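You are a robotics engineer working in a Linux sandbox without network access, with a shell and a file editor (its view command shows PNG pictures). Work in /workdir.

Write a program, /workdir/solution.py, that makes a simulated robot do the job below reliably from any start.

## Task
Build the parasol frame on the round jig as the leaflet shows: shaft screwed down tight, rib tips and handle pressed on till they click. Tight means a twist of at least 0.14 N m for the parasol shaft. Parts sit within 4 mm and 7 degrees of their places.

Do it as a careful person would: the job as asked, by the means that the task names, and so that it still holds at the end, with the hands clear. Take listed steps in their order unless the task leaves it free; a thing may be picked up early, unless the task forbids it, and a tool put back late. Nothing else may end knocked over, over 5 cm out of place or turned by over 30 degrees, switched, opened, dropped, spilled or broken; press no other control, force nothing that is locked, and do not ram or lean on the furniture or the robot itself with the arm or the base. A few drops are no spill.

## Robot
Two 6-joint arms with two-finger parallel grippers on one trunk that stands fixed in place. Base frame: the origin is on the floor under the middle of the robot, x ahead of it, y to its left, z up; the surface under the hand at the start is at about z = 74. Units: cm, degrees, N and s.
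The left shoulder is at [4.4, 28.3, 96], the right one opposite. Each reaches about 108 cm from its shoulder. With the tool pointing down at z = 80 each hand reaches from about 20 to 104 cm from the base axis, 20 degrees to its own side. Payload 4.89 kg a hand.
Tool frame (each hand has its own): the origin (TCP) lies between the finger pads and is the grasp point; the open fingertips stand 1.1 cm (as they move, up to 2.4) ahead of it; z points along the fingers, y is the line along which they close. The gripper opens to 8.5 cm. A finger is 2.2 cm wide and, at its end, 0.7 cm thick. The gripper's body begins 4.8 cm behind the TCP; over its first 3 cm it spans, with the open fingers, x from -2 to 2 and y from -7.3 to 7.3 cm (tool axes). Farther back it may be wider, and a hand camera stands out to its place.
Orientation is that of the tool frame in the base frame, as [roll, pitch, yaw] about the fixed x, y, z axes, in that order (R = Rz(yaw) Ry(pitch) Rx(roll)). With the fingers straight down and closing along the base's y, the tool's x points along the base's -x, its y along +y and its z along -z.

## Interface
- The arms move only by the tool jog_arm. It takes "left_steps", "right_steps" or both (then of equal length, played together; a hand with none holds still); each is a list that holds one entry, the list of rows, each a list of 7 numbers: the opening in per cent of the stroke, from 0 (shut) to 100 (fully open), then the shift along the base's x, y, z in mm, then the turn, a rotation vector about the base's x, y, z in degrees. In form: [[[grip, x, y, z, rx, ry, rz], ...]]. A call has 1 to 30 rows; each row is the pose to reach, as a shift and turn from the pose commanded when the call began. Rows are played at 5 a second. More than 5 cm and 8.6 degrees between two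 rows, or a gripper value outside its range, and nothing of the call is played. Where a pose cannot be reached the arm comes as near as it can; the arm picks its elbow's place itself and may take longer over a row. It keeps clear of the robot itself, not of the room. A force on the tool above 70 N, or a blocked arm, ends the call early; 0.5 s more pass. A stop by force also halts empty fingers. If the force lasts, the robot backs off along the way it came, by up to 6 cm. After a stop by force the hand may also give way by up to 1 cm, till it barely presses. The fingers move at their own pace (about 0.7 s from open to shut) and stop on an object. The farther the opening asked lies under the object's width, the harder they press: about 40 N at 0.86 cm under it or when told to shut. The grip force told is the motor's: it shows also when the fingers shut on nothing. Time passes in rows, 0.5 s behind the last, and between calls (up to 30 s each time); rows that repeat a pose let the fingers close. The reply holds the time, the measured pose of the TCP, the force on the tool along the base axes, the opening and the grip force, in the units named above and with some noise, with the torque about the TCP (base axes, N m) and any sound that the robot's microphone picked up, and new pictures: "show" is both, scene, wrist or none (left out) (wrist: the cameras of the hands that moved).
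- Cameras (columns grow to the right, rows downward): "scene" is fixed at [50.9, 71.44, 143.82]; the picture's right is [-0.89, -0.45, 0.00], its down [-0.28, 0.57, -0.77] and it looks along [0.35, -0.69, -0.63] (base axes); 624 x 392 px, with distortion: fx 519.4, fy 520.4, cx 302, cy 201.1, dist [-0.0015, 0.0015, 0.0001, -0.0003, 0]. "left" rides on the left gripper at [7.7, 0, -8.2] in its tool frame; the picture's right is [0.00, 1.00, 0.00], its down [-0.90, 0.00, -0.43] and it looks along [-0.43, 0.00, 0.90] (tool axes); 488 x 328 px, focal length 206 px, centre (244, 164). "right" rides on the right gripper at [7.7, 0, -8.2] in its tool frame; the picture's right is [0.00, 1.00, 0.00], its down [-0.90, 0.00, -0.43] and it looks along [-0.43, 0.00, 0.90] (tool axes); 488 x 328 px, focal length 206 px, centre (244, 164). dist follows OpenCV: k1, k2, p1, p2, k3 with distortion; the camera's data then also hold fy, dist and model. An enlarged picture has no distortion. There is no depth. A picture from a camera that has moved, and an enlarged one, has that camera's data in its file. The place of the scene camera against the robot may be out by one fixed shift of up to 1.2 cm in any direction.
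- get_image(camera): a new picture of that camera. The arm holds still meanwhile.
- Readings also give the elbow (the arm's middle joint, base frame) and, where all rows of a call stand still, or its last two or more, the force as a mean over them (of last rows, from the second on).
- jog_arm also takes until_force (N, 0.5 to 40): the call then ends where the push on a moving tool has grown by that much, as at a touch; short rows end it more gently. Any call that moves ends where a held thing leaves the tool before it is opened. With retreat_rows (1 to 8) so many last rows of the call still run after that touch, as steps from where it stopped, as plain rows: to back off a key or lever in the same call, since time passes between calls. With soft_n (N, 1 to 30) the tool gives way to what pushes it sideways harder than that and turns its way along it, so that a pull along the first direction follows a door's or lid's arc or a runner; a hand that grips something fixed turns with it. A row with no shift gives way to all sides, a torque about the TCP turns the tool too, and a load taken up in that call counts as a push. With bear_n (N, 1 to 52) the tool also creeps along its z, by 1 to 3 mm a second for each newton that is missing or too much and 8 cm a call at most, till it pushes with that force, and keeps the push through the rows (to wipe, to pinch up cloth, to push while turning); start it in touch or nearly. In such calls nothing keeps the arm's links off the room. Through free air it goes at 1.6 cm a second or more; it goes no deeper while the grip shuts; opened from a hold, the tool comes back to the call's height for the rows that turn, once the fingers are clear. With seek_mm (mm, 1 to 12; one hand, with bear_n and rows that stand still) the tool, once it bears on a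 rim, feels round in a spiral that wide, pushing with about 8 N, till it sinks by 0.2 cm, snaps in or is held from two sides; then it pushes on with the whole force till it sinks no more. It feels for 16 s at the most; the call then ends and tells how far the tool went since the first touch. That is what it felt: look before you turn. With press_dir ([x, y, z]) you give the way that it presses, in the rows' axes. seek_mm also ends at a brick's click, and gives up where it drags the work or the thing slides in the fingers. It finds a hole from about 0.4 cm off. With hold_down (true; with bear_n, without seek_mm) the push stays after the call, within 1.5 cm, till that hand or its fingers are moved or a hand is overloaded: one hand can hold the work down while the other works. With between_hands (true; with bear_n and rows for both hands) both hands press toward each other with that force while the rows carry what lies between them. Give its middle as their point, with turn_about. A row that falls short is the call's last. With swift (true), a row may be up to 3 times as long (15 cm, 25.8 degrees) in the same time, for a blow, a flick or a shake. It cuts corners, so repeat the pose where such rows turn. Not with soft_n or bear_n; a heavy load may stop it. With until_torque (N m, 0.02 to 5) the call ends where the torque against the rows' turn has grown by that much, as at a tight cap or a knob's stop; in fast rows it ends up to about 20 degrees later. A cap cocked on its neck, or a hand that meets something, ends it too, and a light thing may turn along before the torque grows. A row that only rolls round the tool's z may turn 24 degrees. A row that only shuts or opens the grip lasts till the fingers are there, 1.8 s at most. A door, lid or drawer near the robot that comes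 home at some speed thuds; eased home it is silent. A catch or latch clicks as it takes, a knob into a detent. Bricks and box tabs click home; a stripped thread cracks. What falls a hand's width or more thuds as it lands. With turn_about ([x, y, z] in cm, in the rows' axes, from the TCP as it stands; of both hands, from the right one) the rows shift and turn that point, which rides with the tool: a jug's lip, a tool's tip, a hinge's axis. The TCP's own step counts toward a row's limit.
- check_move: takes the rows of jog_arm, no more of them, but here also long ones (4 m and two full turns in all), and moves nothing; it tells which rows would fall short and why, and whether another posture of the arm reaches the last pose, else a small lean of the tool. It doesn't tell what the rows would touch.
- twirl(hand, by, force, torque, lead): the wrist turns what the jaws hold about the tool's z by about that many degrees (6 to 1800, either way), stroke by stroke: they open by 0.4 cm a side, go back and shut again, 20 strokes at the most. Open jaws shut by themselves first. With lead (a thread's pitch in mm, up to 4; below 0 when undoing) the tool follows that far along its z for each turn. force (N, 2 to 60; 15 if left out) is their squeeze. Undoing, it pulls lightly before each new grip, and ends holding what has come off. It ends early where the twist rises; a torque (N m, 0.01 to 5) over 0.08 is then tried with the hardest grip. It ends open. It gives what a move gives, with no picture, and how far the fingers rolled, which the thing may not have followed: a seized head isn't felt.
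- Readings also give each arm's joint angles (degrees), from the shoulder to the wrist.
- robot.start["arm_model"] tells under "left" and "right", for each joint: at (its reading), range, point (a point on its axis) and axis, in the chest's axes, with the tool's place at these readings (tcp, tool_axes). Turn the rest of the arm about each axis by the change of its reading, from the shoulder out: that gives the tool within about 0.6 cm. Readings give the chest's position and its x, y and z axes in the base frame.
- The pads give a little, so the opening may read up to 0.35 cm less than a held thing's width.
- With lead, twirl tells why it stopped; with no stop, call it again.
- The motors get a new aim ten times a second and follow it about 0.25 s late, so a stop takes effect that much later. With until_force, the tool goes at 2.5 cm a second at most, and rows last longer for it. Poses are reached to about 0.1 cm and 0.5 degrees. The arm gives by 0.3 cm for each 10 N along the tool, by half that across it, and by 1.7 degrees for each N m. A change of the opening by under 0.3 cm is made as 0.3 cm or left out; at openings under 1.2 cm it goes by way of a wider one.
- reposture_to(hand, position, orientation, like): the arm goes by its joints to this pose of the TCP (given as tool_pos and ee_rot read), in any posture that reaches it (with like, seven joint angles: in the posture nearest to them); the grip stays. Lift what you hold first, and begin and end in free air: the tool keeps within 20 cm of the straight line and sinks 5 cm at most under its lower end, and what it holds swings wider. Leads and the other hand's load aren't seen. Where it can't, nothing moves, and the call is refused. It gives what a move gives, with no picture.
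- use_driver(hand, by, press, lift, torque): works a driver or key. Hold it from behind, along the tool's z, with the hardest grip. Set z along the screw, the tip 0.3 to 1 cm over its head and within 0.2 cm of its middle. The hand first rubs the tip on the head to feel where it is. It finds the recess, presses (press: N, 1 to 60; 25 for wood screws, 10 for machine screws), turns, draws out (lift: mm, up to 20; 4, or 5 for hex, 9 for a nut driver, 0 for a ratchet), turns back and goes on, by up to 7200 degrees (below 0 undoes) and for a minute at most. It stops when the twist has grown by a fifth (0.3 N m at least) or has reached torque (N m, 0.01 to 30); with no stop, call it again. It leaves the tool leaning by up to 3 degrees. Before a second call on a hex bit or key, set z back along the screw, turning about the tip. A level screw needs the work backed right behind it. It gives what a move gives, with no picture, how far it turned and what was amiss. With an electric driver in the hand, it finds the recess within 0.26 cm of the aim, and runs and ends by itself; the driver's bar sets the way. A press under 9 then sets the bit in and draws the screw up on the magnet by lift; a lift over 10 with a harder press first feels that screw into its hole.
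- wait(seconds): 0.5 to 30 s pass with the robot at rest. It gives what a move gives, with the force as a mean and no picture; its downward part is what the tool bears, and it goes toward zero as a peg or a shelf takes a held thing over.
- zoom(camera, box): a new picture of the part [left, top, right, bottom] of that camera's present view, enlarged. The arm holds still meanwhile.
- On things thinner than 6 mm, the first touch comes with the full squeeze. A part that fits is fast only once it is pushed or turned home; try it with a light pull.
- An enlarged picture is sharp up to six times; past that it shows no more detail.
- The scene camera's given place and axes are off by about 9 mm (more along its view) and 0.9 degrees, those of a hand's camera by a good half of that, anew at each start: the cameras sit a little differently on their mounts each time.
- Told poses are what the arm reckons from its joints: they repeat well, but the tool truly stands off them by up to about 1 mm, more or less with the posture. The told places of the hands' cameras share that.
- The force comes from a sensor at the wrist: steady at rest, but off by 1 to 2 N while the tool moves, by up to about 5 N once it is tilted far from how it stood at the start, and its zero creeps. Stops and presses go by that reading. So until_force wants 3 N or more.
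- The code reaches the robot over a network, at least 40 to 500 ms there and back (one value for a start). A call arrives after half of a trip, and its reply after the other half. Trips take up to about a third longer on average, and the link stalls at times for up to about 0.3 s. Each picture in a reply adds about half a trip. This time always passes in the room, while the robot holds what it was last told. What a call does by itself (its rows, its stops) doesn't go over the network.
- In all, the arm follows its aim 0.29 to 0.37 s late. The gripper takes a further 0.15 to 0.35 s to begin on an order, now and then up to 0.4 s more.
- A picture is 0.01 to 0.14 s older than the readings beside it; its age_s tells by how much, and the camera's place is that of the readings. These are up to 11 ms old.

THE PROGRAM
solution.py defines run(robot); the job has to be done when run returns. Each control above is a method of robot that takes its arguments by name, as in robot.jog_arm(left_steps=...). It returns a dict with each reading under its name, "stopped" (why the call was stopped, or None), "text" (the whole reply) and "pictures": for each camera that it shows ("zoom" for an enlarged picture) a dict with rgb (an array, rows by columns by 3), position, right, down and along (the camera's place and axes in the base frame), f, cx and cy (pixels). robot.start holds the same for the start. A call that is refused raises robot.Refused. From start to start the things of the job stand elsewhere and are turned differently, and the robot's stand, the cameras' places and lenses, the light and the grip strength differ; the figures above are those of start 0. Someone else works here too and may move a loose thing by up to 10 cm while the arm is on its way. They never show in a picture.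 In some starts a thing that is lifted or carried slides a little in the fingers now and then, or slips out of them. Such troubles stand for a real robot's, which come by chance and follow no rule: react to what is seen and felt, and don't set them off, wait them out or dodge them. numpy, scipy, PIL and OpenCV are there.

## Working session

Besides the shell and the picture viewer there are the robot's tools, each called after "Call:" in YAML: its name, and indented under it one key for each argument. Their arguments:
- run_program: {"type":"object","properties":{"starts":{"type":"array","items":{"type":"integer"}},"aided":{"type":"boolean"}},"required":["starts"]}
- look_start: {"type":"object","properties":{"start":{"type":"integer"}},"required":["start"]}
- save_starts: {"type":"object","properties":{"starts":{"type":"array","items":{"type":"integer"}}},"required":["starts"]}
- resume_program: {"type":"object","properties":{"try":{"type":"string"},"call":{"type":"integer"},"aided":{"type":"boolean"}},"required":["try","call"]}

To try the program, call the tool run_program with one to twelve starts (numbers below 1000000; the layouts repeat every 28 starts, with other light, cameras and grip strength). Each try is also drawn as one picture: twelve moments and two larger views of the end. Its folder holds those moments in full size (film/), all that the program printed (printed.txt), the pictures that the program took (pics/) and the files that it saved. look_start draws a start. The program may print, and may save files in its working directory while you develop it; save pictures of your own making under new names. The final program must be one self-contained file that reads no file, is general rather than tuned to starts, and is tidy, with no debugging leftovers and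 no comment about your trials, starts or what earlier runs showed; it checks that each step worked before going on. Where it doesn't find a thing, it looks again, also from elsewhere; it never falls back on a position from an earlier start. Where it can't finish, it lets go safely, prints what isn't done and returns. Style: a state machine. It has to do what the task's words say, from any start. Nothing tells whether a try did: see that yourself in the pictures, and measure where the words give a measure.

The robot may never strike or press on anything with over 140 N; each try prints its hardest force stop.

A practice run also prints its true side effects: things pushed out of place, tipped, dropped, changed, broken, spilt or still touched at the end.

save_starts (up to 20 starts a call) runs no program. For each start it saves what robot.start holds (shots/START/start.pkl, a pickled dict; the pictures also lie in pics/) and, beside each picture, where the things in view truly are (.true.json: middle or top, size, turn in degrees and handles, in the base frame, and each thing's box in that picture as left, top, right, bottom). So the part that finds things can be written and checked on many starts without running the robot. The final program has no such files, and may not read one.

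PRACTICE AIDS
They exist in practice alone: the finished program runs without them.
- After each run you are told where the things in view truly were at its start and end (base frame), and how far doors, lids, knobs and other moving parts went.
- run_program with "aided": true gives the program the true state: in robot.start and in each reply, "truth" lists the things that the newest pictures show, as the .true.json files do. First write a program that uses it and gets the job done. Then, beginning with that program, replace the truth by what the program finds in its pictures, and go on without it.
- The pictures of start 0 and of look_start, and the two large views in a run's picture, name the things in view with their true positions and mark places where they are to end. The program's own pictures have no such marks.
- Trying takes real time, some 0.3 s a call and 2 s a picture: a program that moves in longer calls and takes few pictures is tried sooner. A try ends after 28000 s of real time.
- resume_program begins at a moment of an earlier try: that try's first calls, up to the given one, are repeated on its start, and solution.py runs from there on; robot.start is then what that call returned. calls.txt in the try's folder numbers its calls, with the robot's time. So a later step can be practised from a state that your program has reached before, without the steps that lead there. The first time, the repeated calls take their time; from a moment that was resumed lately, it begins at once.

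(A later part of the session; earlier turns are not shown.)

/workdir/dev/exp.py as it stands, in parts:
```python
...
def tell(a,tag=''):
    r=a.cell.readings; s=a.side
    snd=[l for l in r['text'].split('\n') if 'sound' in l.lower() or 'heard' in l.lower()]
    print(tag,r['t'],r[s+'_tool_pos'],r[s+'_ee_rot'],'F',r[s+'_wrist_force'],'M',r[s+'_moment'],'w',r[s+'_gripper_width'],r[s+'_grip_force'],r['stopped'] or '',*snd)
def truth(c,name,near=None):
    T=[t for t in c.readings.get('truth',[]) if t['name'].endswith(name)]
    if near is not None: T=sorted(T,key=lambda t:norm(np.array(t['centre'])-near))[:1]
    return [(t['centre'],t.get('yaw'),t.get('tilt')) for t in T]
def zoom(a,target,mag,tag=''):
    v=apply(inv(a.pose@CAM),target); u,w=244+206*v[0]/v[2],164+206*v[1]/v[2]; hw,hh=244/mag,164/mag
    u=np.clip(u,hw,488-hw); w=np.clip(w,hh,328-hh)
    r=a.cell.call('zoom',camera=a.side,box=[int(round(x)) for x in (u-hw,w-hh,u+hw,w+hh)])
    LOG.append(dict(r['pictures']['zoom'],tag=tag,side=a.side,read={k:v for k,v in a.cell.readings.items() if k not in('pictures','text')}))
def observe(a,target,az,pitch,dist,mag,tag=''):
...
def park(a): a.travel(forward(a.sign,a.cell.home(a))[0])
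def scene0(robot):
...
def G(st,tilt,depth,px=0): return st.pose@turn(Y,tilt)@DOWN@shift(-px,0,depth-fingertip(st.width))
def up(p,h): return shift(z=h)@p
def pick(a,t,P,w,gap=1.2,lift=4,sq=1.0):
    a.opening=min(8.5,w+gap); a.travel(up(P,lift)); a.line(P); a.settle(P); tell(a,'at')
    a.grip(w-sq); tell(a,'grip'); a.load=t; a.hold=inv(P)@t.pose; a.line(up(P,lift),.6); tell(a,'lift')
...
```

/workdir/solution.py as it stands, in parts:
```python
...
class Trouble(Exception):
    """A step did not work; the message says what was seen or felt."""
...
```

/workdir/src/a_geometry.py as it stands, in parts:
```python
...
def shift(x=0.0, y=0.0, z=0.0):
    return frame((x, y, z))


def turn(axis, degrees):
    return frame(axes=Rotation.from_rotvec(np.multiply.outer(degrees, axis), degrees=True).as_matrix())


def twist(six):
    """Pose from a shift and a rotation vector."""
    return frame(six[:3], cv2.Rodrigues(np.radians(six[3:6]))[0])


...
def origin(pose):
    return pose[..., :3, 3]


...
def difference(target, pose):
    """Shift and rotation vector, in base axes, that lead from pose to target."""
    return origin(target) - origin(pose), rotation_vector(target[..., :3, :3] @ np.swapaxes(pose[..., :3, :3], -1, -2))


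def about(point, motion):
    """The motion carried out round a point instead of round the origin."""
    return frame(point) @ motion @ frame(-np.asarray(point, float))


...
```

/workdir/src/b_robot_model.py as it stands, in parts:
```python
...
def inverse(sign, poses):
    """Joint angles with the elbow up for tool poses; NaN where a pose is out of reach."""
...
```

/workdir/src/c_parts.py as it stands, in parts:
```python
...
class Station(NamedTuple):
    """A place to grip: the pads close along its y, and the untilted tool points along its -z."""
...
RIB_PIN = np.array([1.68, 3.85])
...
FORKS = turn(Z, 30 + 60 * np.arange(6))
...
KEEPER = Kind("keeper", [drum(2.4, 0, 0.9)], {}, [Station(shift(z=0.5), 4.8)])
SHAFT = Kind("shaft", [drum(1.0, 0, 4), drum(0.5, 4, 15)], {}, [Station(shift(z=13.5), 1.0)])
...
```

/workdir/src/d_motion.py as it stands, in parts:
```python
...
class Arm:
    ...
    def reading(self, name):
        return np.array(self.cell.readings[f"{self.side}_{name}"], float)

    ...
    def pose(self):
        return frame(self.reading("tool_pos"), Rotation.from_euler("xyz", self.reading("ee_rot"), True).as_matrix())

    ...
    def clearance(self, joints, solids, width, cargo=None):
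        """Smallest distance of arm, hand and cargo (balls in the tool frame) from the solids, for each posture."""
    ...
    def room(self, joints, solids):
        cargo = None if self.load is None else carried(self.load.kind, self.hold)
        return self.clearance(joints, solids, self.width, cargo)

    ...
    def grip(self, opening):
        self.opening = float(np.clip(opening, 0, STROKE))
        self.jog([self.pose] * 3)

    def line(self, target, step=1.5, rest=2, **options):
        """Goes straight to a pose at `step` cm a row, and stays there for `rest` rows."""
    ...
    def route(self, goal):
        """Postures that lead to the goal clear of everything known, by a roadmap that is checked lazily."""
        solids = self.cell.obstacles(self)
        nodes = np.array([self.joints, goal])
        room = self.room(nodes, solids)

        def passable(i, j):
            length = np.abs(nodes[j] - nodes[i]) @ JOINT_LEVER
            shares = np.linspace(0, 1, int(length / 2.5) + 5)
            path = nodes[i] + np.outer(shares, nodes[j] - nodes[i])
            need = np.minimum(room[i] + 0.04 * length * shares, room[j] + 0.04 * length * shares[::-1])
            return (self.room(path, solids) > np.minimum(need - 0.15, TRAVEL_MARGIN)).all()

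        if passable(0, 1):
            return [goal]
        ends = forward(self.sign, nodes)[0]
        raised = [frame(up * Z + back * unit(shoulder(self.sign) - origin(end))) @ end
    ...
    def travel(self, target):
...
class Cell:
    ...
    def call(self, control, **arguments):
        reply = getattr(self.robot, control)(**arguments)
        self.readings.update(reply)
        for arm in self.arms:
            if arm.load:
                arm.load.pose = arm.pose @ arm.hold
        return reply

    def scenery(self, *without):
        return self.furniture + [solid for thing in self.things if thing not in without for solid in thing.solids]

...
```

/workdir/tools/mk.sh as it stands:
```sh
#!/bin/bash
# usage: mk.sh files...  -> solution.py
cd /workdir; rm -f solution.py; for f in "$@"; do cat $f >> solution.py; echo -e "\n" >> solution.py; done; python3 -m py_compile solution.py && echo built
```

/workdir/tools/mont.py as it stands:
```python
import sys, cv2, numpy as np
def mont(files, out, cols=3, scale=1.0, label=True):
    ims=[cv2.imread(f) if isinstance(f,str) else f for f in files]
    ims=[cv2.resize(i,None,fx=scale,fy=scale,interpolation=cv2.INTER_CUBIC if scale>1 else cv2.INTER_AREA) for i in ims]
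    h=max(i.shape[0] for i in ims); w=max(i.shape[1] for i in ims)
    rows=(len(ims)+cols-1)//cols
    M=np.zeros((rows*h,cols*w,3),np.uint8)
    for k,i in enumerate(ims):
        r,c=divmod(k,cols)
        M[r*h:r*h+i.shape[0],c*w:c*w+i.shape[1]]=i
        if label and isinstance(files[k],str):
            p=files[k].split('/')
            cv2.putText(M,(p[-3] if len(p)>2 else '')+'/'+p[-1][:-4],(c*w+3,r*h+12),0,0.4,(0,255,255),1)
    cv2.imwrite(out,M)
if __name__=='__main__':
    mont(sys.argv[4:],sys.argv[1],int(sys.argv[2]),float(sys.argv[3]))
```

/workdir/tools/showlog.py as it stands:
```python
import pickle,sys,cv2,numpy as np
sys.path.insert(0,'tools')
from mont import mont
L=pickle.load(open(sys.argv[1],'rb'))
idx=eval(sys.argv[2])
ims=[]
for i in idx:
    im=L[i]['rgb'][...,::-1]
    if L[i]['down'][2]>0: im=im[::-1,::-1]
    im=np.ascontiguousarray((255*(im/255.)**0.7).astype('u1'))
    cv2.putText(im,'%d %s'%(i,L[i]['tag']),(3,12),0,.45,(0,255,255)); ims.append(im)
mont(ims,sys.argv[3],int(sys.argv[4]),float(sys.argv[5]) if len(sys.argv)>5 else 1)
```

Call:
run_program:
  starts: [0]
  aided: true

```text
start 0: the program ran to its end; ended at 284 s after 143 calls; force stops 0; side effects: none; picture: runs/007_start0/film.png
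truly, at the start (base frame, cm): red crown middle [67.4, -12.4, 76.8], turned -132.0 degrees; parasol rib middle [82.2, 34.0, 78.2], turned -19.0 degrees; parasol rib middle [81.2, 31.0, 78.2], turned -19.0 degrees; parasol rib middle [80.2, 28.1, 78.2], turned -19.0 degrees; parasol rib middle [79.2, 25.2, 78.2], turned -19.0 degrees; parasol rib middle [78.2, 22.2, 78.2], turned -19.0 degrees; parasol rib middle [77.2, 19.3, 78.2], turned -19.0 degrees; keeper disc middle [97.6, -43.8, 74.4], turned -157.0 degrees; red runner middle [94.3, -7.9, 75.6], turned 33.0 degrees; red rib tip middle [67.8, -24.3, 75.2], turned -87.0 degrees; red rib tip middle [67.9, -27.4, 75.2], turned -87.0 degrees; red rib tip middle [68.1, -30.5, 75.2], turned -87.0 degrees; red rib tip middle [68.3, -33.6, 75.2], turned -87.0 degrees; red rib tip middle [68.4, -36.7, 75.2], turned -87.0 degrees; red rib tip middle [68.6, -39.8, 75.2], turned -87.0 degrees; parasol shaft middle [75.8, -25.2, 81.9], turned -91.0 degrees
truly, at the end (base frame, cm): red crown middle [82.2, 1.0, 78.4], turned -150.0 degrees; parasol rib middle [73.7, -4.0, 80.7], turned -150.0 degrees; parasol rib middle [73.7, 5.9, 80.7], turned 150.0 degrees; parasol rib middle [82.2, -8.9, 80.7], turned -90.0 degrees; parasol rib middle [82.2, 10.8, 80.7], turned 90.0 degrees; parasol rib middle [90.8, -3.9, 80.7], turned -30.0 degrees; parasol rib middle [90.8, 5.9, 80.7], turned 30.0 degrees; keeper disc middle [97.6, -43.8, 74.4], turned -157.0 degrees; red runner middle [94.3, -7.9, 75.6], turned 33.0 degrees; red rib tip middle [67.8, -24.3, 75.2], turned -87.0 degrees; red rib tip middle [67.9, -27.4, 75.2], turned -87.0 degrees; red rib tip middle [68.1, -30.5, 75.2], turned -87.0 degrees; red rib tip middle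 [68.3, -33.6, 75.2], turned -87.0 degrees; red rib tip middle [68.4, -36.7, 75.2], turned -87.0 degrees; red rib tip middle [68.6, -39.8, 75.2], turned -87.0 degrees; parasol shaft middle [75.8, -25.2, 81.9], turned -91.0 degrees

[86.7  -1.6  80.55]
[([90.8, -4.0, 80.7], -30.0, 68)]
90 [  1.58  42.82  86.65 129.47  90.   -17.22] [ 16.01  58.6   51.38 109.98  90.   106.01]
at 137.6 [74.74, 26.69, 78.07] [179.7, -0.2, 160.9] F [0.3, 0.2, -0.2] M [-0.05, 0.04, 0.01] w 1.47 0.0 
grip 139.3 [74.74, 26.69, 78.06] [179.7, -0.2, 160.9] F [0.1, 0.0, 0.0] M [-0.01, 0.01, 0.0] w 0.4 36.3 
lift 141.9 [74.76, 26.7, 82.09] [-179.9, 0.2, 161.4] F [-0.2, 0.3, -0.8] M [-0.05, -0.02, -0.02] w 0.4 36.0 
in 158.5 [82.21, 6.23, 80.55] [179.9, -0.3, -89.7] F [-0.6, 0.6, 1.5] M [-0.11, -0.05, 0.03] w 0.4 35.9 stopped in row 20 (left hand): the force on the tool changed by as much as was asked; the commanded pose now lies on the row's line, as far along as the tool got
[82.2   6.2  80.55]
[([82.2, 10.9, 80.7], 90.0, 68)]
-90 [ -0.85  43.25  85.81 129.06  90.   -19.65] [ 22.58  68.38  31.76 100.15  90.   -67.42]
at 175.7 [75.7, 29.63, 78.1] [-179.9, 0.3, 161.2] F [0.1, 0.0, -0.1] M [0.0, 0.02, 0.01] w 1.47 0.0 
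grip 177.6 [75.71, 29.62, 78.09] [-179.9, 0.3, 161.2] F [-0.4, 0.1, 0.1] M [0.0, -0.06, 0.01] w 0.4 35.7 
lift 180.1 [75.72, 29.62, 82.04] [179.7, 0.0, 161.2] F [-0.1, 0.2, -1.0] M [-0.03, -0.01, -0.01] w 0.4 35.9 
in 197.2 [82.18, -4.14, 80.56] [180.0, 0.3, 90.1] F [-0.6, 0.4, 3.0] M [-0.01, -0.01, 0.03] w 0.4 35.5 
[82.2  -4.2  80.55]
[([82.2, -8.9, 80.7], -90.0, 68)]
150 [ -3.23  43.83  84.68 128.51  90.   157.97] [ 18.69  54.22  60.03 114.25  90.   -11.31]
at 219.3 [76.74, 32.47, 78.03] [-179.8, 0.0, -18.8] F [-0.6, 0.0, 0.0] M [0.01, -0.09, 0.01] w 1.47 0.0 
grip 221.2 [76.74, 32.47, 78.03] [-179.9, 0.0, -18.8] F [-0.1, 0.1, 0.1] M [-0.01, -0.01, 0.01] w 0.4 35.8 
lift 223.7 [76.8, 32.6, 82.1] [179.8, 0.3, -18.8] F [-0.6, -0.3, -0.6] M [0.05, -0.09, -0.01] w 0.4 35.8 
in 242.3 [77.72, 3.61, 80.54] [-179.9, 0.1, 150.3] F [-0.8, 0.4, 2.8] M [-0.05, -0.14, 0.0] w 0.4 35.5 
[77.7   3.6  80.55]
[([73.7, 5.9, 80.7], 150.0, 68)]
-150 [ -5.54  44.55  83.26 127.82  90.   -24.34] [  22.12   58.15   52.27  110.42   90.   -127.88]
at 258.1 [77.78, 35.48, 78.01] [-179.9, 0.1, 161.6] F [-0.3, -0.2, -0.3] M [0.02, -0.06, 0.03] w 1.47 0.0 
grip 260.0 [77.78, 35.49, 78.01] [-179.9, 0.1, 161.6] F [-0.6, -0.1, -0.1] M [0.0, -0.09, 0.01] w 0.4 35.8 
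lift 262.5 [77.72, 35.53, 82.07] [-179.9, 0.1, 161.1] F [-0.2, 0.4, -0.7] M [-0.06, -0.03, 0.0] w 0.4 35.6 
in 280.6 [77.76, -1.61, 80.53] [-179.9, 0.1, 30.0] F [-2.7, 0.0, 2.4] M [0.04, -0.15, -0.01] w 0.4 36.0 
[77.7  -1.6  80.55]
[([73.7, -4.0, 80.7], -150.0, 68)]
```

```bash
cd /workdir && head -42 runs/007_start0/printed.txt | cut -c1-900; python3 tools/showlog.py runs/007_start0/log.pkl "[0,1,2,4,5,6,7,8,13]" tmp/m.png 3
```

```text
[([67.4, -12.4, 76.8], -132.0, 0)] [([82.2, 34.0, 78.2], -19.0, 68), ([81.2, 31.0, 78.2], -19.0, 68), ([80.2, 28.1, 78.2], -19.0, 68), ([79.2, 25.2, 78.2], -19.0, 68), ([78.2, 22.2, 78.2], -19.0, 68), ([77.2, 19.3, 78.2], -19.0, 68)] [] [([67.8, -24.3, 75.2], -87.0, 90), ([67.9, -27.4, 75.2], -87.0, 90), ([68.1, -30.5, 75.2], -87.0, 90), ([68.3, -33.6, 75.2], -87.0, 90), ([68.4, -36.7, 75.2], -87.0, 90), ([68.6, -39.8, 75.2], -87.0, 90)]
at 10.2 [67.37, -12.43, 77.59] [-179.9, 0.3, -162.3] F [0.5, -1.2, 0.2] M [0.18, 0.07, -0.02] w 6.45 0.1 
grip 12.2 [67.38, -12.44, 77.6] [-179.8, -0.1, -162.3] F [0.0, -1.0, -0.1] M [0.16, 0.01, 0.0] w 5.24 35.1 
lift 14.7 [67.46, -12.33, 81.62] [-179.8, -0.1, -162.3] F [0.5, -1.4, -0.7] M [0.2, 0.05, 0.01] w 5.24 34.6 
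[([67.5, -12.4, 80.8], -132.0, 1)]
pre 19.8 [82.25, 0.99, 81.77] [179.9, -0.1, 179.9] F [0.4, -0.4, -0.2] M [0.05, 0.06, 0.01] w 5.24 35.0 
[82.2   1.   81.82]
corr 21.1 [82.2, 1.08, 81.74] [179.9, -0.1, 179.9] F [0.9, -0.6, -1.0] M [0.1, 0.12, 0.0] w 5.24 34.6 
corr 22.5 [82.13, 0.95, 81.87] [-179.6, 0.1, 179.9] F [0.2, -0.2, -0.4] M [0.04, 0.02, -0.01] w 5.24 34.7 
corr 23.8 [82.23, 0.98, 81.84] [179.9, -0.1, -179.6] F [0.3, -1.1, -0.4] M [0.15, 0.04, -0.01] w 5.24 34.8 
[([82.3, 1.0, 81.1], -149.0, 0)]
in 33.1 [82.17, 1.01, 79.18] [179.7, 0.1, 180.0] F [-0.4, -1.2, 3.7] M [0.12, 0.13, 0.02] w 5.24 34.8 
[82.2   1.   79.22]
t: 33.1
left_tool_pos: [75.75, 12.15, 85.06]
left_ee_rot: [179.8, 49.7, 119.7]
left_wrist_force: [0.1, 1.7, 0.0]
left_mean force: [0.1, 1.3, 0.05]
left_moment: [-0.04, 0.0, -0.01]
left_gripper_width: 8.51
left_grip_force: 0.0
left_joint angles: [0.4, 42.8, 0.0, 101.0, 174.7, 48.9, -47.9]
left_elbow: [34.9, 41.1, 127.18]
right_tool_pos: [82.17, 1.01, 79.18]
right_ee_rot: [179.7, 0.1, 180.0]
right_wrist_force: [-0.4, -1.2, 3.7]
right_mean force: [-0.43, -0.79, 3.59]
right_moment: [0.12, 0.13, 0.02]
right_gripper_width: 5.24
right_grip_force: 34.8
right_joint angles: [20.6, 65.2, 0.0, 40.2, 105.6, 89.8, 20.5]
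right_elbow: [41.9, -27.81, 113.8]
right joints allow a turn about the tool's z of: [150.0, -190.0]
chest position: [-0.02, -0.01, 96.01]
chest axes: [[1.0, 0.0, 0.0001], [0.0, 1.0, 0.0], [-0.0001, 0.0, 1.0]]
[([82.2, 1.0, 78.4], -149.0, 0)]
[([82.2, 1.0, 78.4], -149.0, 0)]
30 [  6.57  42.4   87.49 129.88  90.   -12.23] [16.82 69.07 30.38 99.45 90.   46.82]
at 53.8 [72.71, 20.85, 78.01] [179.9, 0.1, 161.0] F [0.1, 0.0, -0.2] M [-0.01, 0.0, 0.0] w 1.41 0.2 
grip 55.7 [72.71, 20.85, 78.01] [179.9, 0.1, 161.0] F [0.2, 0.0, -0.6] M [0.0, 0.01, 0.0] w 0.4 36.0 
lift 58.2 [72.78, 20.86, 82.09] [179.9, 0.1, 161.0] F [0.1, -0.1, -0.6] M [0.02, 0.01, 0.0] w 0.4 35.3 
in 79.5 [86.69, 3.62, 80.5] [-179.6, 0.1, -149.8] F [0.4, 0.7, 2.8] M [-0.05, 0.07, 0.0] w 0.4 36.2 
```

View /workdir/tmp/m.png

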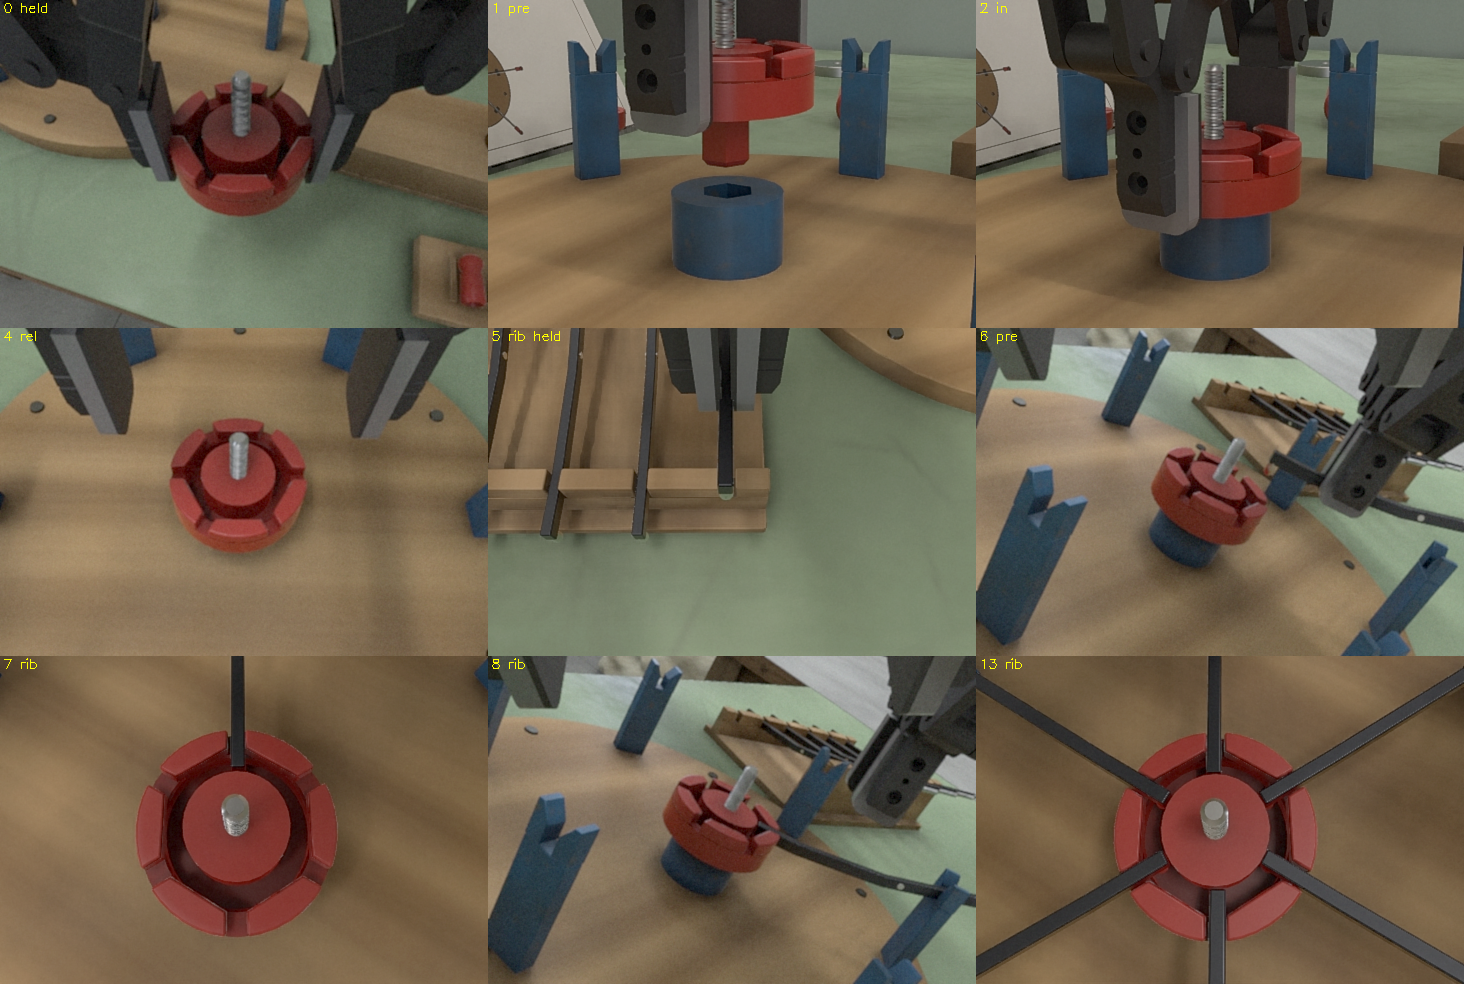

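```bash
cd /workdir && cat >> dev/exp.py <<'E'
def ribs_done(c,J):
    c.crown.pose=J@turn(Z,30)@shift(z=1.6)
    for k in range(6): c.ribs[k].pose=J@FORKS[k]@shift(RIB_PIN[0],0,RIB_PIN[1])
def extra(c):
    print('   |',[l for l in c.readings['text'].split('\n') if not l.startswith(('left_','right_','t:','chest'))])
E
cat > dev/e2.py <<'E'
def main(robot):
    c,J=scene0(robot); R,L=c.right,c.left; ribs_done(c,J)
    park(L)
    st=KEEPER.stations[0]
    g=G(st,-20,.35,-.6)
    P=c.keeper.pose@g; print(inverse(1,P), R.clearance(inverse(1,P),c.scenery(c.keeper),4.8))
    g=G(st,-20,.2,.6)
    P=c.keeper.pose@g; print(inverse(1,P), R.clearance(inverse(1,P),c.scenery(c.keeper),4.8))
    pick(R,c.keeper,P,4.8)
    goal=J@turn(Z,25)@shift(z=5.0); Q=goal@g
    U=up(Q,3); R.travel(U); print(origin(U))
    for i in range(6): c.call('wait',seconds=.5); print('wait',*difference(U,R.pose))
    for i in range(4):
        o,w=difference(U,R.pose); R.line(about(origin(U),twist(.5*np.r_[o,w]))@R.pose); print('half',*difference(U,R.pose))
    P0=R.pose
    for i in range(6):
        R.line(shift(0,.05,0)@R.pose); print('step',*difference(R.pose,P0))
    R.line(U); print(*difference(U,R.pose))
    observe(L,origin(J)+7*Z,-60,75,25,4,'pre'); print(truth(c,'keeper disc'))
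    R.line(up(Q,-.3),.15,until_force=5); tell(R,'in'); print(origin(Q))
    zoom(L,origin(J)+6*Z,4,'in'); print(truth(c,'disc'))
    R.grip(6.); R.load=None; R.line(up(Q,5)); zoom(L,origin(J)+6*Z,4,'rel'); print(truth(c,'disc'))
    g=G(SHAFT.stations[0],0,1.5)
    pick(R,c.shaft,c.shaft.pose@g,1.0,1.5,5)
    goal=J@shift(z=5.9); Q=goal@g; print(inverse(1,Q))
    R.travel(up(Q,2.2)); R.line(up(Q,2.2)); zoom(L,origin(J)+7*Z,4,'pre'); print(truth(c,'shaft'))
    R.line(up(Q,-.3),.1,until_force=4); tell(R,'in'); print(origin(Q)); zoom(L,origin(J)+7*Z,4,'in'); print(truth(c,'shaft'))
    for i in range(3):
        c.call('twirl',hand='right',by=720,force=20,lead=1.5); tell(R,'tw'); extra(c); zoom(L,origin(J)+7*Z,4,'in'); print(truth(c,'shaft'))
E
tools/mk.sh src/[a-d]_*.py dev/exp.py dev/e2.py
```

```text
built
```

Call:
resume_program:
  try: "007_start0"
  call: 143
  aided: true

```text
start 0: the program crashed; ended at 294 s after 2 calls; force stops 0; side effects: none; picture: runs/008_start0/film.png
truly, at the start (base frame, cm): red crown middle [67.4, -12.4, 76.8], turned -132.0 degrees; parasol rib middle [82.2, 34.0, 78.2], turned -19.0 degrees; parasol rib middle [81.2, 31.0, 78.2], turned -19.0 degrees; parasol rib middle [80.2, 28.1, 78.2], turned -19.0 degrees; parasol rib middle [79.2, 25.2, 78.2], turned -19.0 degrees; parasol rib middle [78.2, 22.2, 78.2], turned -19.0 degrees; parasol rib middle [77.2, 19.3, 78.2], turned -19.0 degrees; keeper disc middle [97.6, -43.8, 74.4], turned -157.0 degrees; red runner middle [94.3, -7.9, 75.6], turned 33.0 degrees; red rib tip middle [67.8, -24.3, 75.2], turned -87.0 degrees; red rib tip middle [67.9, -27.4, 75.2], turned -87.0 degrees; red rib tip middle [68.1, -30.5, 75.2], turned -87.0 degrees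; red rib tip middle [68.3, -33.6, 75.2], turned -87.0 degrees; red rib tip middle [68.4, -36.7, 75.2], turned -87.0 degrees; red rib tip middle [68.6, -39.8, 75.2], turned -87.0 degrees; parasol shaft middle [75.8, -25.2, 81.9], turned -91.0 degrees
truly, at the end (base frame, cm): red crown middle [82.2, 1.0, 78.4], turned -150.0 degrees; parasol rib middle [73.7, -4.0, 80.7], turned -150.0 degrees; parasol rib middle [73.7, 5.9, 80.7], turned 150.0 degrees; parasol rib middle [82.2, -8.9, 80.7], turned -90.0 degrees; parasol rib middle [82.2, 10.8, 80.7], turned 90.0 degrees; parasol rib middle [90.8, -3.9, 80.7], turned -30.0 degrees; parasol rib middle [90.8, 5.9, 80.7], turned 30.0 degrees; keeper disc middle [97.6, -43.8, 74.4], turned -157.0 degrees; red runner middle [94.3, -7.9, 75.6], turned 33.0 degrees; red rib tip middle [67.8, -24.3, 75.2], turned -87.0 degrees; red rib tip middle [67.9, -27.4, 75.2], turned -87.0 degrees; red rib tip middle [68.1, -30.5, 75.2], turned -87.0 degrees; red rib tip middle [68.3, -33.6, 75.2], turned -87.0 degrees; red rib tip middle [68.4, -36.7, 75.2], turned -87.0 degrees; red rib tip middle [68.6, -39.8, 75.2], turned -87.0 degrees; parasol shaft middle [75.8, -25.2, 81.9], turned -91.0 degrees
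[-10.64  63.11  57.43 140.22  86.38 -10.01] -3.1969185
[-10.5   64.21  54.16 138.07  86.43  -9.88] -3.2262268
Traceback (most recent call last):
  File "solution.py", line 573, in run
    try: main(robot)
         ~~~~^^^^^^^
  File "solution.py", line 590, in main
    pick(R,c.keeper,P,4.8)
    ~~~~^^^^^^^^^^^^^^^^^^
  File "solution.py", line 570, in pick
    a.opening=min(8.5,w+gap); a.travel(up(P,lift)); a.line(P); a.settle(P); tell(a,'at')
                              ~~~~~~~~^^^^^^^^^^^^
  File "solution.py", line 493, in travel
    self.sweep(posture)
    ~~~~~~~~~~^^^^^^^^^
  File "solution.py", line 442, in sweep
    raise Trouble(f"the {self.side} arm stopped on its way: {stopped}")
<run_path>.Trouble: the right arm stopped on its way: stopped in row 19 (right hand): the arm was blocked; the commanded pose is now the measured one
```

View /workdir/runs/008_start0/film.png

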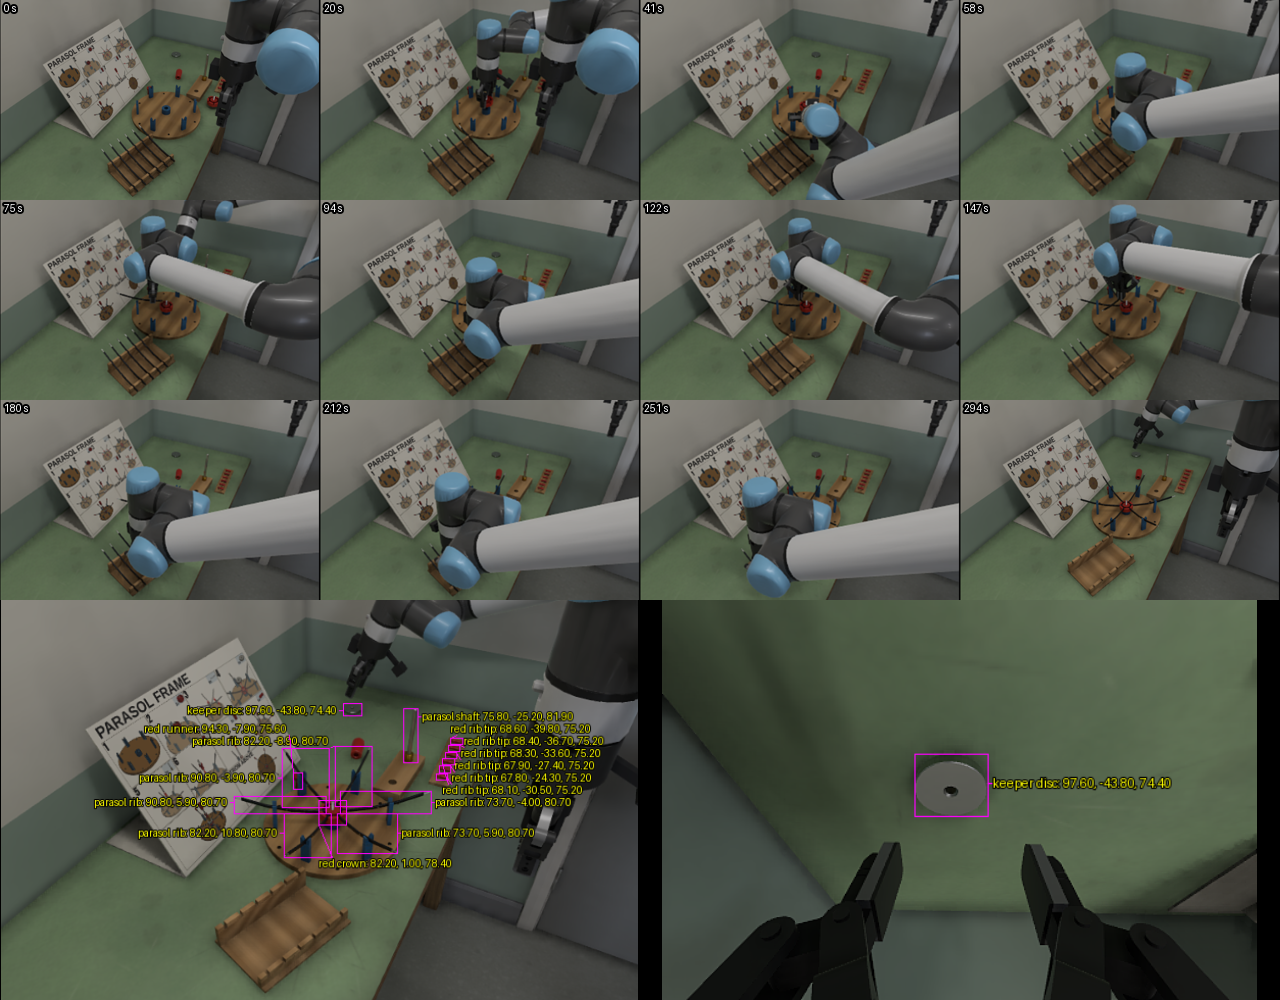

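```bash
cd /workdir && python3 - <<'E'
s=open('src/d_motion.py').read()
s=s.replace('''        room = self.room(nodes, solids)

        def passable''','''        room = self.room(nodes, solids)
        if room[1] < 0:
            raise Trouble(f"no room for the {self.side} arm where it has to go")

        def passable''')
open('src/d_motion.py','w').write(s)
s=open('dev/e2.py').read()
s=s.replace("g=G(st,-20,.2,.6)\n    P=c.keeper.pose@g;","g=G(st,-25,.2,.6)\n    c.keeper.pose=c.keeper.pose@turn(Z,-40); P=c.keeper.pose@g;")
open('dev/e2.py','w').write(s)
E
tools/mk.sh src/[a-d]_*.py dev/exp.py dev/e2.py; python3 - <<'E'
exec(open('/workdir/solution.py').read())
class Rb: start=pickle.load(open('/workdir/shots/0/start.pkl','rb'))
c,J=scene0(Rb); R=c.right
for px in(-.6,0,.6):
    P=c.keeper.pose@turn(Z,-40)@G(KEEPER.stations[0],-25,.2,px); print(R.clearance(inverse(1,P),c.scenery(c.keeper),4.8),R.clearance(inverse(1,P),c.furniture[1:],4.8))
E
```

```text
built
-0.3997116 3.0
-0.14614105 2.8757668
0.107429504 2.5661201
```

Call:
resume_program:
  try: "007_start0"
  call: 143
  aided: true

```text
start 0: the program ran to its end; ended at 534 s after 56 calls; force stops 0; side effects: none; picture: runs/009_start0/film.png
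truly, at the start (base frame, cm): red crown middle [67.4, -12.4, 76.8], turned -132.0 degrees; parasol rib middle [82.2, 34.0, 78.2], turned -19.0 degrees; parasol rib middle [81.2, 31.0, 78.2], turned -19.0 degrees; parasol rib middle [80.2, 28.1, 78.2], turned -19.0 degrees; parasol rib middle [79.2, 25.2, 78.2], turned -19.0 degrees; parasol rib middle [78.2, 22.2, 78.2], turned -19.0 degrees; parasol rib middle [77.2, 19.3, 78.2], turned -19.0 degrees; keeper disc middle [97.6, -43.8, 74.4], turned -157.0 degrees; red runner middle [94.3, -7.9, 75.6], turned 33.0 degrees; red rib tip middle [67.8, -24.3, 75.2], turned -87.0 degrees; red rib tip middle [67.9, -27.4, 75.2], turned -87.0 degrees; red rib tip middle [68.1, -30.5, 75.2], turned -87.0 degrees; red rib tip middle [68.3, -33.6, 75.2], turned -87.0 degrees; red rib tip middle [68.4, -36.7, 75.2], turned -87.0 degrees; red rib tip middle [68.6, -39.8, 75.2], turned -87.0 degrees; parasol shaft middle [75.8, -25.2, 81.9], turned -91.0 degrees
truly, at the end (base frame, cm): red crown middle [82.2, 1.0, 78.4], turned -153.0 degrees; parasol rib middle [73.7, -3.9, 80.7], turned -149.0 degrees; parasol rib middle [73.7, 6.0, 80.7], turned 151.0 degrees; parasol rib middle [82.2, -8.8, 80.7], turned -89.0 degrees; parasol rib middle [82.2, 10.8, 80.7], turned 91.0 degrees; parasol rib middle [90.7, -3.9, 80.7], turned -29.0 degrees; parasol rib middle [90.7, 5.9, 80.7], turned 31.0 degrees; keeper disc middle [82.1, 1.0, 79.5], turned -95.0 degrees; red runner middle [94.3, -7.9, 75.6], turned 33.0 degrees; red rib tip middle [67.8, -24.3, 75.2], turned -87.0 degrees; red rib tip middle [67.9, -27.4, 75.2], turned -87.0 degrees; red rib tip middle [68.1, -30.5, 75.2], turned -87.0 degrees; red rib tip middle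 [68.3, -33.6, 75.2], turned -87.0 degrees; red rib tip middle [68.4, -36.7, 75.2], turned -87.0 degrees; red rib tip middle [68.6, -39.8, 75.2], turned -87.0 degrees; parasol shaft middle [82.2, 1.0, 87.4], turned -96.0 degrees
7] [-0.13  0.27 -0.1 ]
wait [-0.07  0.03 -0.08] [-0.13  0.27 -0.1 ]
wait [-0.07  0.03 -0.08] [-0.13  0.27 -0.1 ]
wait [-0.07  0.03 -0.08] [-0.13  0.27 -0.1 ]
wait [-0.07  0.03 -0.08] [-0.13  0.27 -0.1 ]
wait [-0.07  0.03 -0.08] [-0.13  0.27 -0.1 ]
half [-0.07  0.03 -0.08] [-0.13  0.27 -0.1 ]
half [0.04 0.07 0.04] [ 0.08 -0.18 -0.1 ]
half [-0.01 -0.09  0.04] [ 0.08 -0.18 -0.1 ]
half [ 0.03  0.02 -0.01] [-0.08  0.18 -0.1 ]
step [0.01 0.   0.01] [ 0.04 -0.09 -0.  ]
step [-0.05  0.08  0.  ] [ 0.04 -0.09 -0.  ]
step [ 0.09  0.15 -0.04] [ 0.04 -0.09 -0.  ]
step [ 0.01  0.22 -0.02] [ 0.04 -0.09 -0.  ]
step [ 0.01  0.22 -0.02] [ 0.04 -0.09 -0.  ]
step [-0.01  0.3   0.02] [ 0.04 -0.09 -0.  ]
[-0.08  0.02  0.04] [ 0.13 -0.27  0.4 ]
[([82.3, 1.0, 82.4], -91.0, 0)]
in 343.0 [81.96, 0.91, 81.48] [180.0, 25.3, -155.0] F [0.6, -0.5, 1.3] M [0.08, 0.08, -0.01] w 4.49 22.9 stopped in row 24 (right hand): the force on the tool changed by as much as was asked; the commanded pose now lies on the row's line, as far along as the tool got
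[81.97  0.89 81.47]
[([82.2, 1.0, 79.5], -90.0, 0)]
[([82.2, 1.0, 79.5], -90.0, 0)]
at 359.6 [75.8, -25.14, 88.82] [179.8, -0.1, -179.8] F [-0.1, -0.5, 0.7] M [0.06, -0.03, -0.01] w 2.49 0.1 
grip 361.6 [75.8, -25.15, 88.83] [-179.8, 0.1, 179.8] F [-0.3, -0.9, 0.1] M [0.12, -0.07, -0.01] w 0.99 39.7 
lift 364.5 [75.8, -25.24, 93.8] [179.7, -0.1, -179.7] F [0.1, -0.9, -1.2] M [0.11, 0.01, -0.02] w 0.99 40.0 
[20.63 61.43 25.4  86.82 90.   20.63]
[([82.3, 0.9, 89.6], -91.0, 0)]
in 376.2 [82.21, 1.06, 94.76] [180.0, 0.2, -179.7] F [0.1, -1.0, -0.2] M [0.14, 0.0, 0.01] w 0.99 39.7 stopped in row 23 (right hand): the force on the tool changed by as much as was asked; the commanded pose now lies on the row's line, as far along as the tool got
[82.2  1.  94.3]
[([82.2, 1.0, 87.8], -91.0, 0)]
tw 427.7 [82.18, 1.01, 94.51] [180.0, 0.8, -179.5] F [0.1, -0.7, -0.6] M [0.1, 0.04, -0.02] w 1.56 0.2 
   | ['fingers rolled: 720.0', 'strokes: 6']
[([82.2, 1.0, 87.6], -89.0, 0)]
tw 479.2 [81.99, 1.03, 94.38] [-179.7, 1.7, -179.3] F [0.1, -0.9, -0.4] M [0.13, 0.02, 0.0] w 1.56 0.1 
   | ['fingers rolled: 720.0', 'strokes: 6']
[([82.2, 1.0, 87.4], -84.0, 0)]
tw 534.0 [82.04, 1.12, 94.41] [-179.6, 1.1, -129.6] F [-0.1, -0.8, -0.6] M [0.11, 0.0, -0.02] w 1.56 0.1 it turns too hard, or the strokes slip, at about 0.19 N m
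   | ['fingers rolled: 271.0', 'strokes: 7', 'stopped: it turns too hard, or the strokes slip, at about 0.19 N m']
[([82.2, 1.0, 87.4], -96.0, 0)]
```

```bash
cd /workdir && tail -22 runs/009_start0/calls.txt; head -8 runs/009_start0/printed.txt | cut -c1-200; python3 tools/showlog.py runs/009_start0/log.pkl "[0,1,2,3,4,7]" tmp/m.png 3
```

```text
178 346.9 s zoom
179 349.8 s jog_arm
180 352.3 s jog_arm
181 354.2 s jog_arm
182 355.6 s jog_arm
183 357.0 s jog_arm
184 358.3 s jog_arm
185 359.6 s jog_arm
186 361.6 s jog_arm
187 364.5 s jog_arm
188 367.0 s jog_arm
189 369.7 s jog_arm
190 371.0 s jog_arm
191 371.1 s zoom
192 376.2 s jog_arm
193 376.3 s zoom
194 427.7 s twirl
195 427.8 s zoom
196 479.2 s twirl
197 479.3 s zoom
198 534.0 s twirl
199 534.0 s zoom
[-10.64  63.11  57.43 140.22  86.38 -10.01] -3.1969185
[ -5.83  65.87  52.42 139.38 103.73  31.6 ] 0.107429504
at 301.5 [97.43, -43.59, 76.46] [-179.7, 24.8, 140.1] F [-0.3, 1.1, 0.2] M [-0.15, -0.02, -0.04] w 6.01 0.1 
grip 303.9 [97.43, -43.6, 76.49] [-179.7, 24.8, 140.1] F [0.0, 0.9, 0.0] M [-0.14, 0.02, -0.05] w 4.51 24.3 
lift 306.4 [97.41, -43.6, 80.4] [-180.0, 25.3, 140.0] F [0.1, 1.4, -0.1] M [-0.19, 0.02, -0.09] w 4.51 23.8 
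[81.97  0.89 84.47]
wait [-0.07  0.03 -0.07] [-0.13  0.27 -0.1 ]
wait [-0.07  0.03 -0.08] [-0.13  0.27 -0.1 ]
```

View /workdir/tmp/m.png

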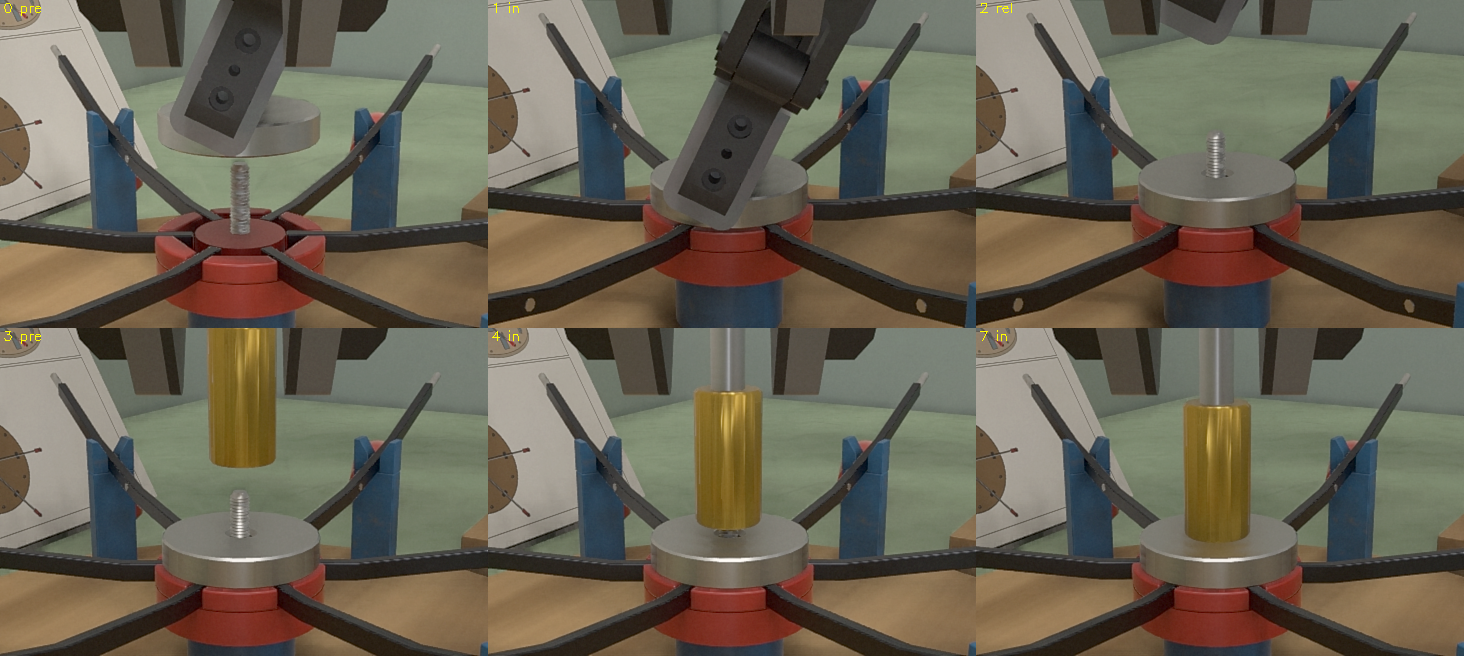

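```bash
cd /workdir && cat > dev/e3.py <<'E'
def main(robot):
    c,J=scene0(robot); R,L=c.right,c.left; ribs_done(c,J)
    c.keeper.pose=J@shift(z=5); c.shaft.pose=J@shift(z=5.9)
    R.grip(3); R.line(shift(-1,-.5,4)@R.pose)
    def tq(): return R.reading('moment')[2]+np.cross(origin(R.pose)-origin(J),R.force)[2]/100
    for st,tilt,n in((SHAFT.stations[0],-20,14),(Station(shift(z=2.8),2.0),-45,14)):
        g=G(st,tilt,1.2); P=lambda a:c.shaft.pose@turn(Z,a)@g
        print([a for a in range(-180,180,10) if np.isfinite(inverse(1,P(a))[0])])
        R.opening=st.width+2.5
        R.travel(P(90)@shift(z=-4) if tilt>-30 else P(90)@shift(z=-7)); R.line(P(90)); R.line(P(90)); print('open',round(tq(),3)); R.grip(0); tell(R,'shut')
        for k in range(1,n):
            R.line(P(90-8*k),until_torque=3); print(8*k,round(tq(),3),R.force,R.width,end=' '); c.call('get_image',camera='left'); print(truth(c,'shaft')[0][1:],truth(c,'crown')[0][1],R.cell.readings.get('sound'))
        R.grip(st.width+2.5); print('open',round(tq(),3)); R.line(R.pose@shift(z=-5))
    print(c.readings.keys())
E
tools/mk.sh src/[a-d]_*.py dev/exp.py dev/e3.py
```

```text
built
```

Call:
resume_program:
  try: "009_start0"
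  call: 197
  aided: true

```text
start 0: the program ran to its end; ended at 557 s after 68 calls; force stops 0; side effects: none; picture: runs/010_start0/film.png
truly, at the start (base frame, cm): red crown middle [67.4, -12.4, 76.8], turned -132.0 degrees; parasol rib middle [82.2, 34.0, 78.2], turned -19.0 degrees; parasol rib middle [81.2, 31.0, 78.2], turned -19.0 degrees; parasol rib middle [80.2, 28.1, 78.2], turned -19.0 degrees; parasol rib middle [79.2, 25.2, 78.2], turned -19.0 degrees; parasol rib middle [78.2, 22.2, 78.2], turned -19.0 degrees; parasol rib middle [77.2, 19.3, 78.2], turned -19.0 degrees; keeper disc middle [97.6, -43.8, 74.4], turned -157.0 degrees; red runner middle [94.3, -7.9, 75.6], turned 33.0 degrees; red rib tip middle [67.8, -24.3, 75.2], turned -87.0 degrees; red rib tip middle [67.9, -27.4, 75.2], turned -87.0 degrees; red rib tip middle [68.1, -30.5, 75.2], turned -87.0 degrees; red rib tip middle [68.3, -33.6, 75.2], turned -87.0 degrees; red rib tip middle [68.4, -36.7, 75.2], turned -87.0 degrees; red rib tip middle [68.6, -39.8, 75.2], turned -87.0 degrees; parasol shaft middle [75.8, -25.2, 81.9], turned -91.0 degrees
truly, at the end (base frame, cm): red crown middle [82.2, 1.0, 78.4], turned -156.0 degrees; parasol rib middle [73.7, -3.9, 80.7], turned -149.0 degrees; parasol rib middle [73.7, 5.9, 80.7], turned 152.0 degrees; parasol rib middle [82.2, -8.8, 80.7], turned -88.0 degrees; parasol rib middle [82.2, 10.8, 80.7], turned 92.0 degrees; parasol rib middle [90.7, -3.9, 80.7], turned -28.0 degrees; parasol rib middle [90.7, 5.9, 80.7], turned 32.0 degrees; keeper disc middle [82.2, 1.0, 79.5], turned -99.0 degrees; red runner middle [94.3, -7.9, 75.6], turned 33.0 degrees; red rib tip middle [67.8, -24.3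, 75.2], turned -87.0 degrees; red rib tip middle [67.9, -27.4, 75.2], turned -87.0 degrees; parasol shaft middle [82.2, 1.0, 87.4], turned -120.0 degrees; red handle middle [88.4, -25.8, 75.5], turned 107.0 degrees; wooden rib rest middle [78.3, 27.1, 76.3], turned -19.0 degrees; wooden parts block middle [75.9, -20.2, 75.3], turned -91.0 degrees; leaflet middle [108.8, 3.8, 87.3], turned -91.0 degrees
[-70, -60, -50, -40, -30, -20, -10, 0, 10, 20, 30, 40, 50, 60, 70, 80, 90, 100, 110, 120]
open -0.072
shut 493.9 [82.2, 0.63, 94.61] [179.6, 20.3, -90.2] F [-0.6, -1.7, 0.4] M [0.21, -0.07, -0.08] w 0.99 40.1 
8 0.008 [-0.6 -0.2  3. ] 0.99 (-91.0, 0) -157.0 None
16 0.024 [-1.6 -0.7  4. ] 0.97 (-95.0, 0) -158.0 None
24 0.116 [-1.7 -1.2  5.4] 0.97 (-99.0, 0) -159.0 None
32 0.156 [-0.6  0.7  5.5] 0.97 (-103.0, 0) -160.0 None
40 0.212 [-0.4 -1.2  7.3] 0.99 (-105.0, 0) -160.0 None
48 0.142 [ 0.2 -0.5  6.9] 0.99 (-104.0, 0) -160.0 None
56 0.134 [-0.4  1.4  8.5] 0.97 (-104.0, 0) -159.0 None
64 0.172 [ 0.1 -0.5  8.8] 0.97 (-105.0, 0) -160.0 None
72 0.126 [-0.4  1.   9.7] 0.99 (-105.0, 0) -160.0 None
80 0.138 [ 1.3  0.7 10.1] 0.99 (-105.0, 0) -159.0 None
88 0.117 [ 1.6  0.7 10.1] 0.97 (-105.0, 0) -159.0 None
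96 0.114 [ 1.6  1.1 10.4] 0.99 (-105.0, 0) -160.0 None
104 0.136 [ 1.1  0.9 10.6] 0.99 (-105.0, 0) -160.0 None
open 0.002
[-60, -50, -40, -30, -20, -10, 0, 10, 20, 30, 40, 50, 60, 70, 80, 90, 100, 110, 120]
open -0.06
shut 531.9 [82.19, 0.15, 83.56] [179.9, 45.1, -90.3] F [-0.6, -3.2, 0.0] M [0.35, 0.02, -0.04] w 1.96 39.9 
8 0.246 [ 0.2 -2.8  3.1] 1.96 (-109.0, 0) -161.0 None
16 0.31 [ 0.5 -2.4  2.8] 1.96 (-117.0, 0) -162.0 None
24 0.446 [-2.4 -3.8  4.1] 1.96 (-124.0, 0) -163.0 None
32 0.402 [0.8 0.7 2.1] 2.0 (-124.0, 0) -163.0 None
40 0.191 [2.2 4.3 2.2] 1.96 (-123.0, 0) -161.0 None
48 0.199 [0.3 3.5 4.3] 1.91 (-122.0, 0) -160.0 None
56 0.34 [-3.2  0.6  5.2] 1.96 (-124.0, 0) -162.0 None
64 0.423 [-4.9  2.2  3.9] 1.96 (-126.0, 0) -163.0 None
72 0.363 [-3.4  2.4  3.2] 1.96 (-126.0, 0) -163.0 None
80 0.2 [0.6 5.8 3.5] 2.0 (-124.0, 0) -161.0 None
88 0.159 [4.4 5.2 1.8] 1.96 (-125.0, 0) -162.0 None
96 0.026 [6.6 6.3 1.5] 1.96 (-124.0, 1) -161.0 None
104 0.173 [ 4.5  5.1 -0.2] 1.96 (-125.0, 1) -161.0 None
open -0.084
dict_keys(['stopped', 'text', 't', 'left_tool_pos', 'left_ee_rot', 'left_wrist_force', 'left_moment', 'left_gripper_width', 'left_grip_force', 'left_joint angles', 'left_elbow', 'right_tool_pos', 'right_ee_rot', 'right_wrist_force', 'right_moment', 'right_gripper_width', 'right_grip_force', 'right_joint angles', 'right_elbow', 'chest position', 'chest axes', '4.00 times; it has an f, cx and cy of its own', 'truth', 'pictures', 'arm_model', 'left_mean force', 'right_mean force', "right joints allow a turn about the tool's z of", 'taken'])
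```

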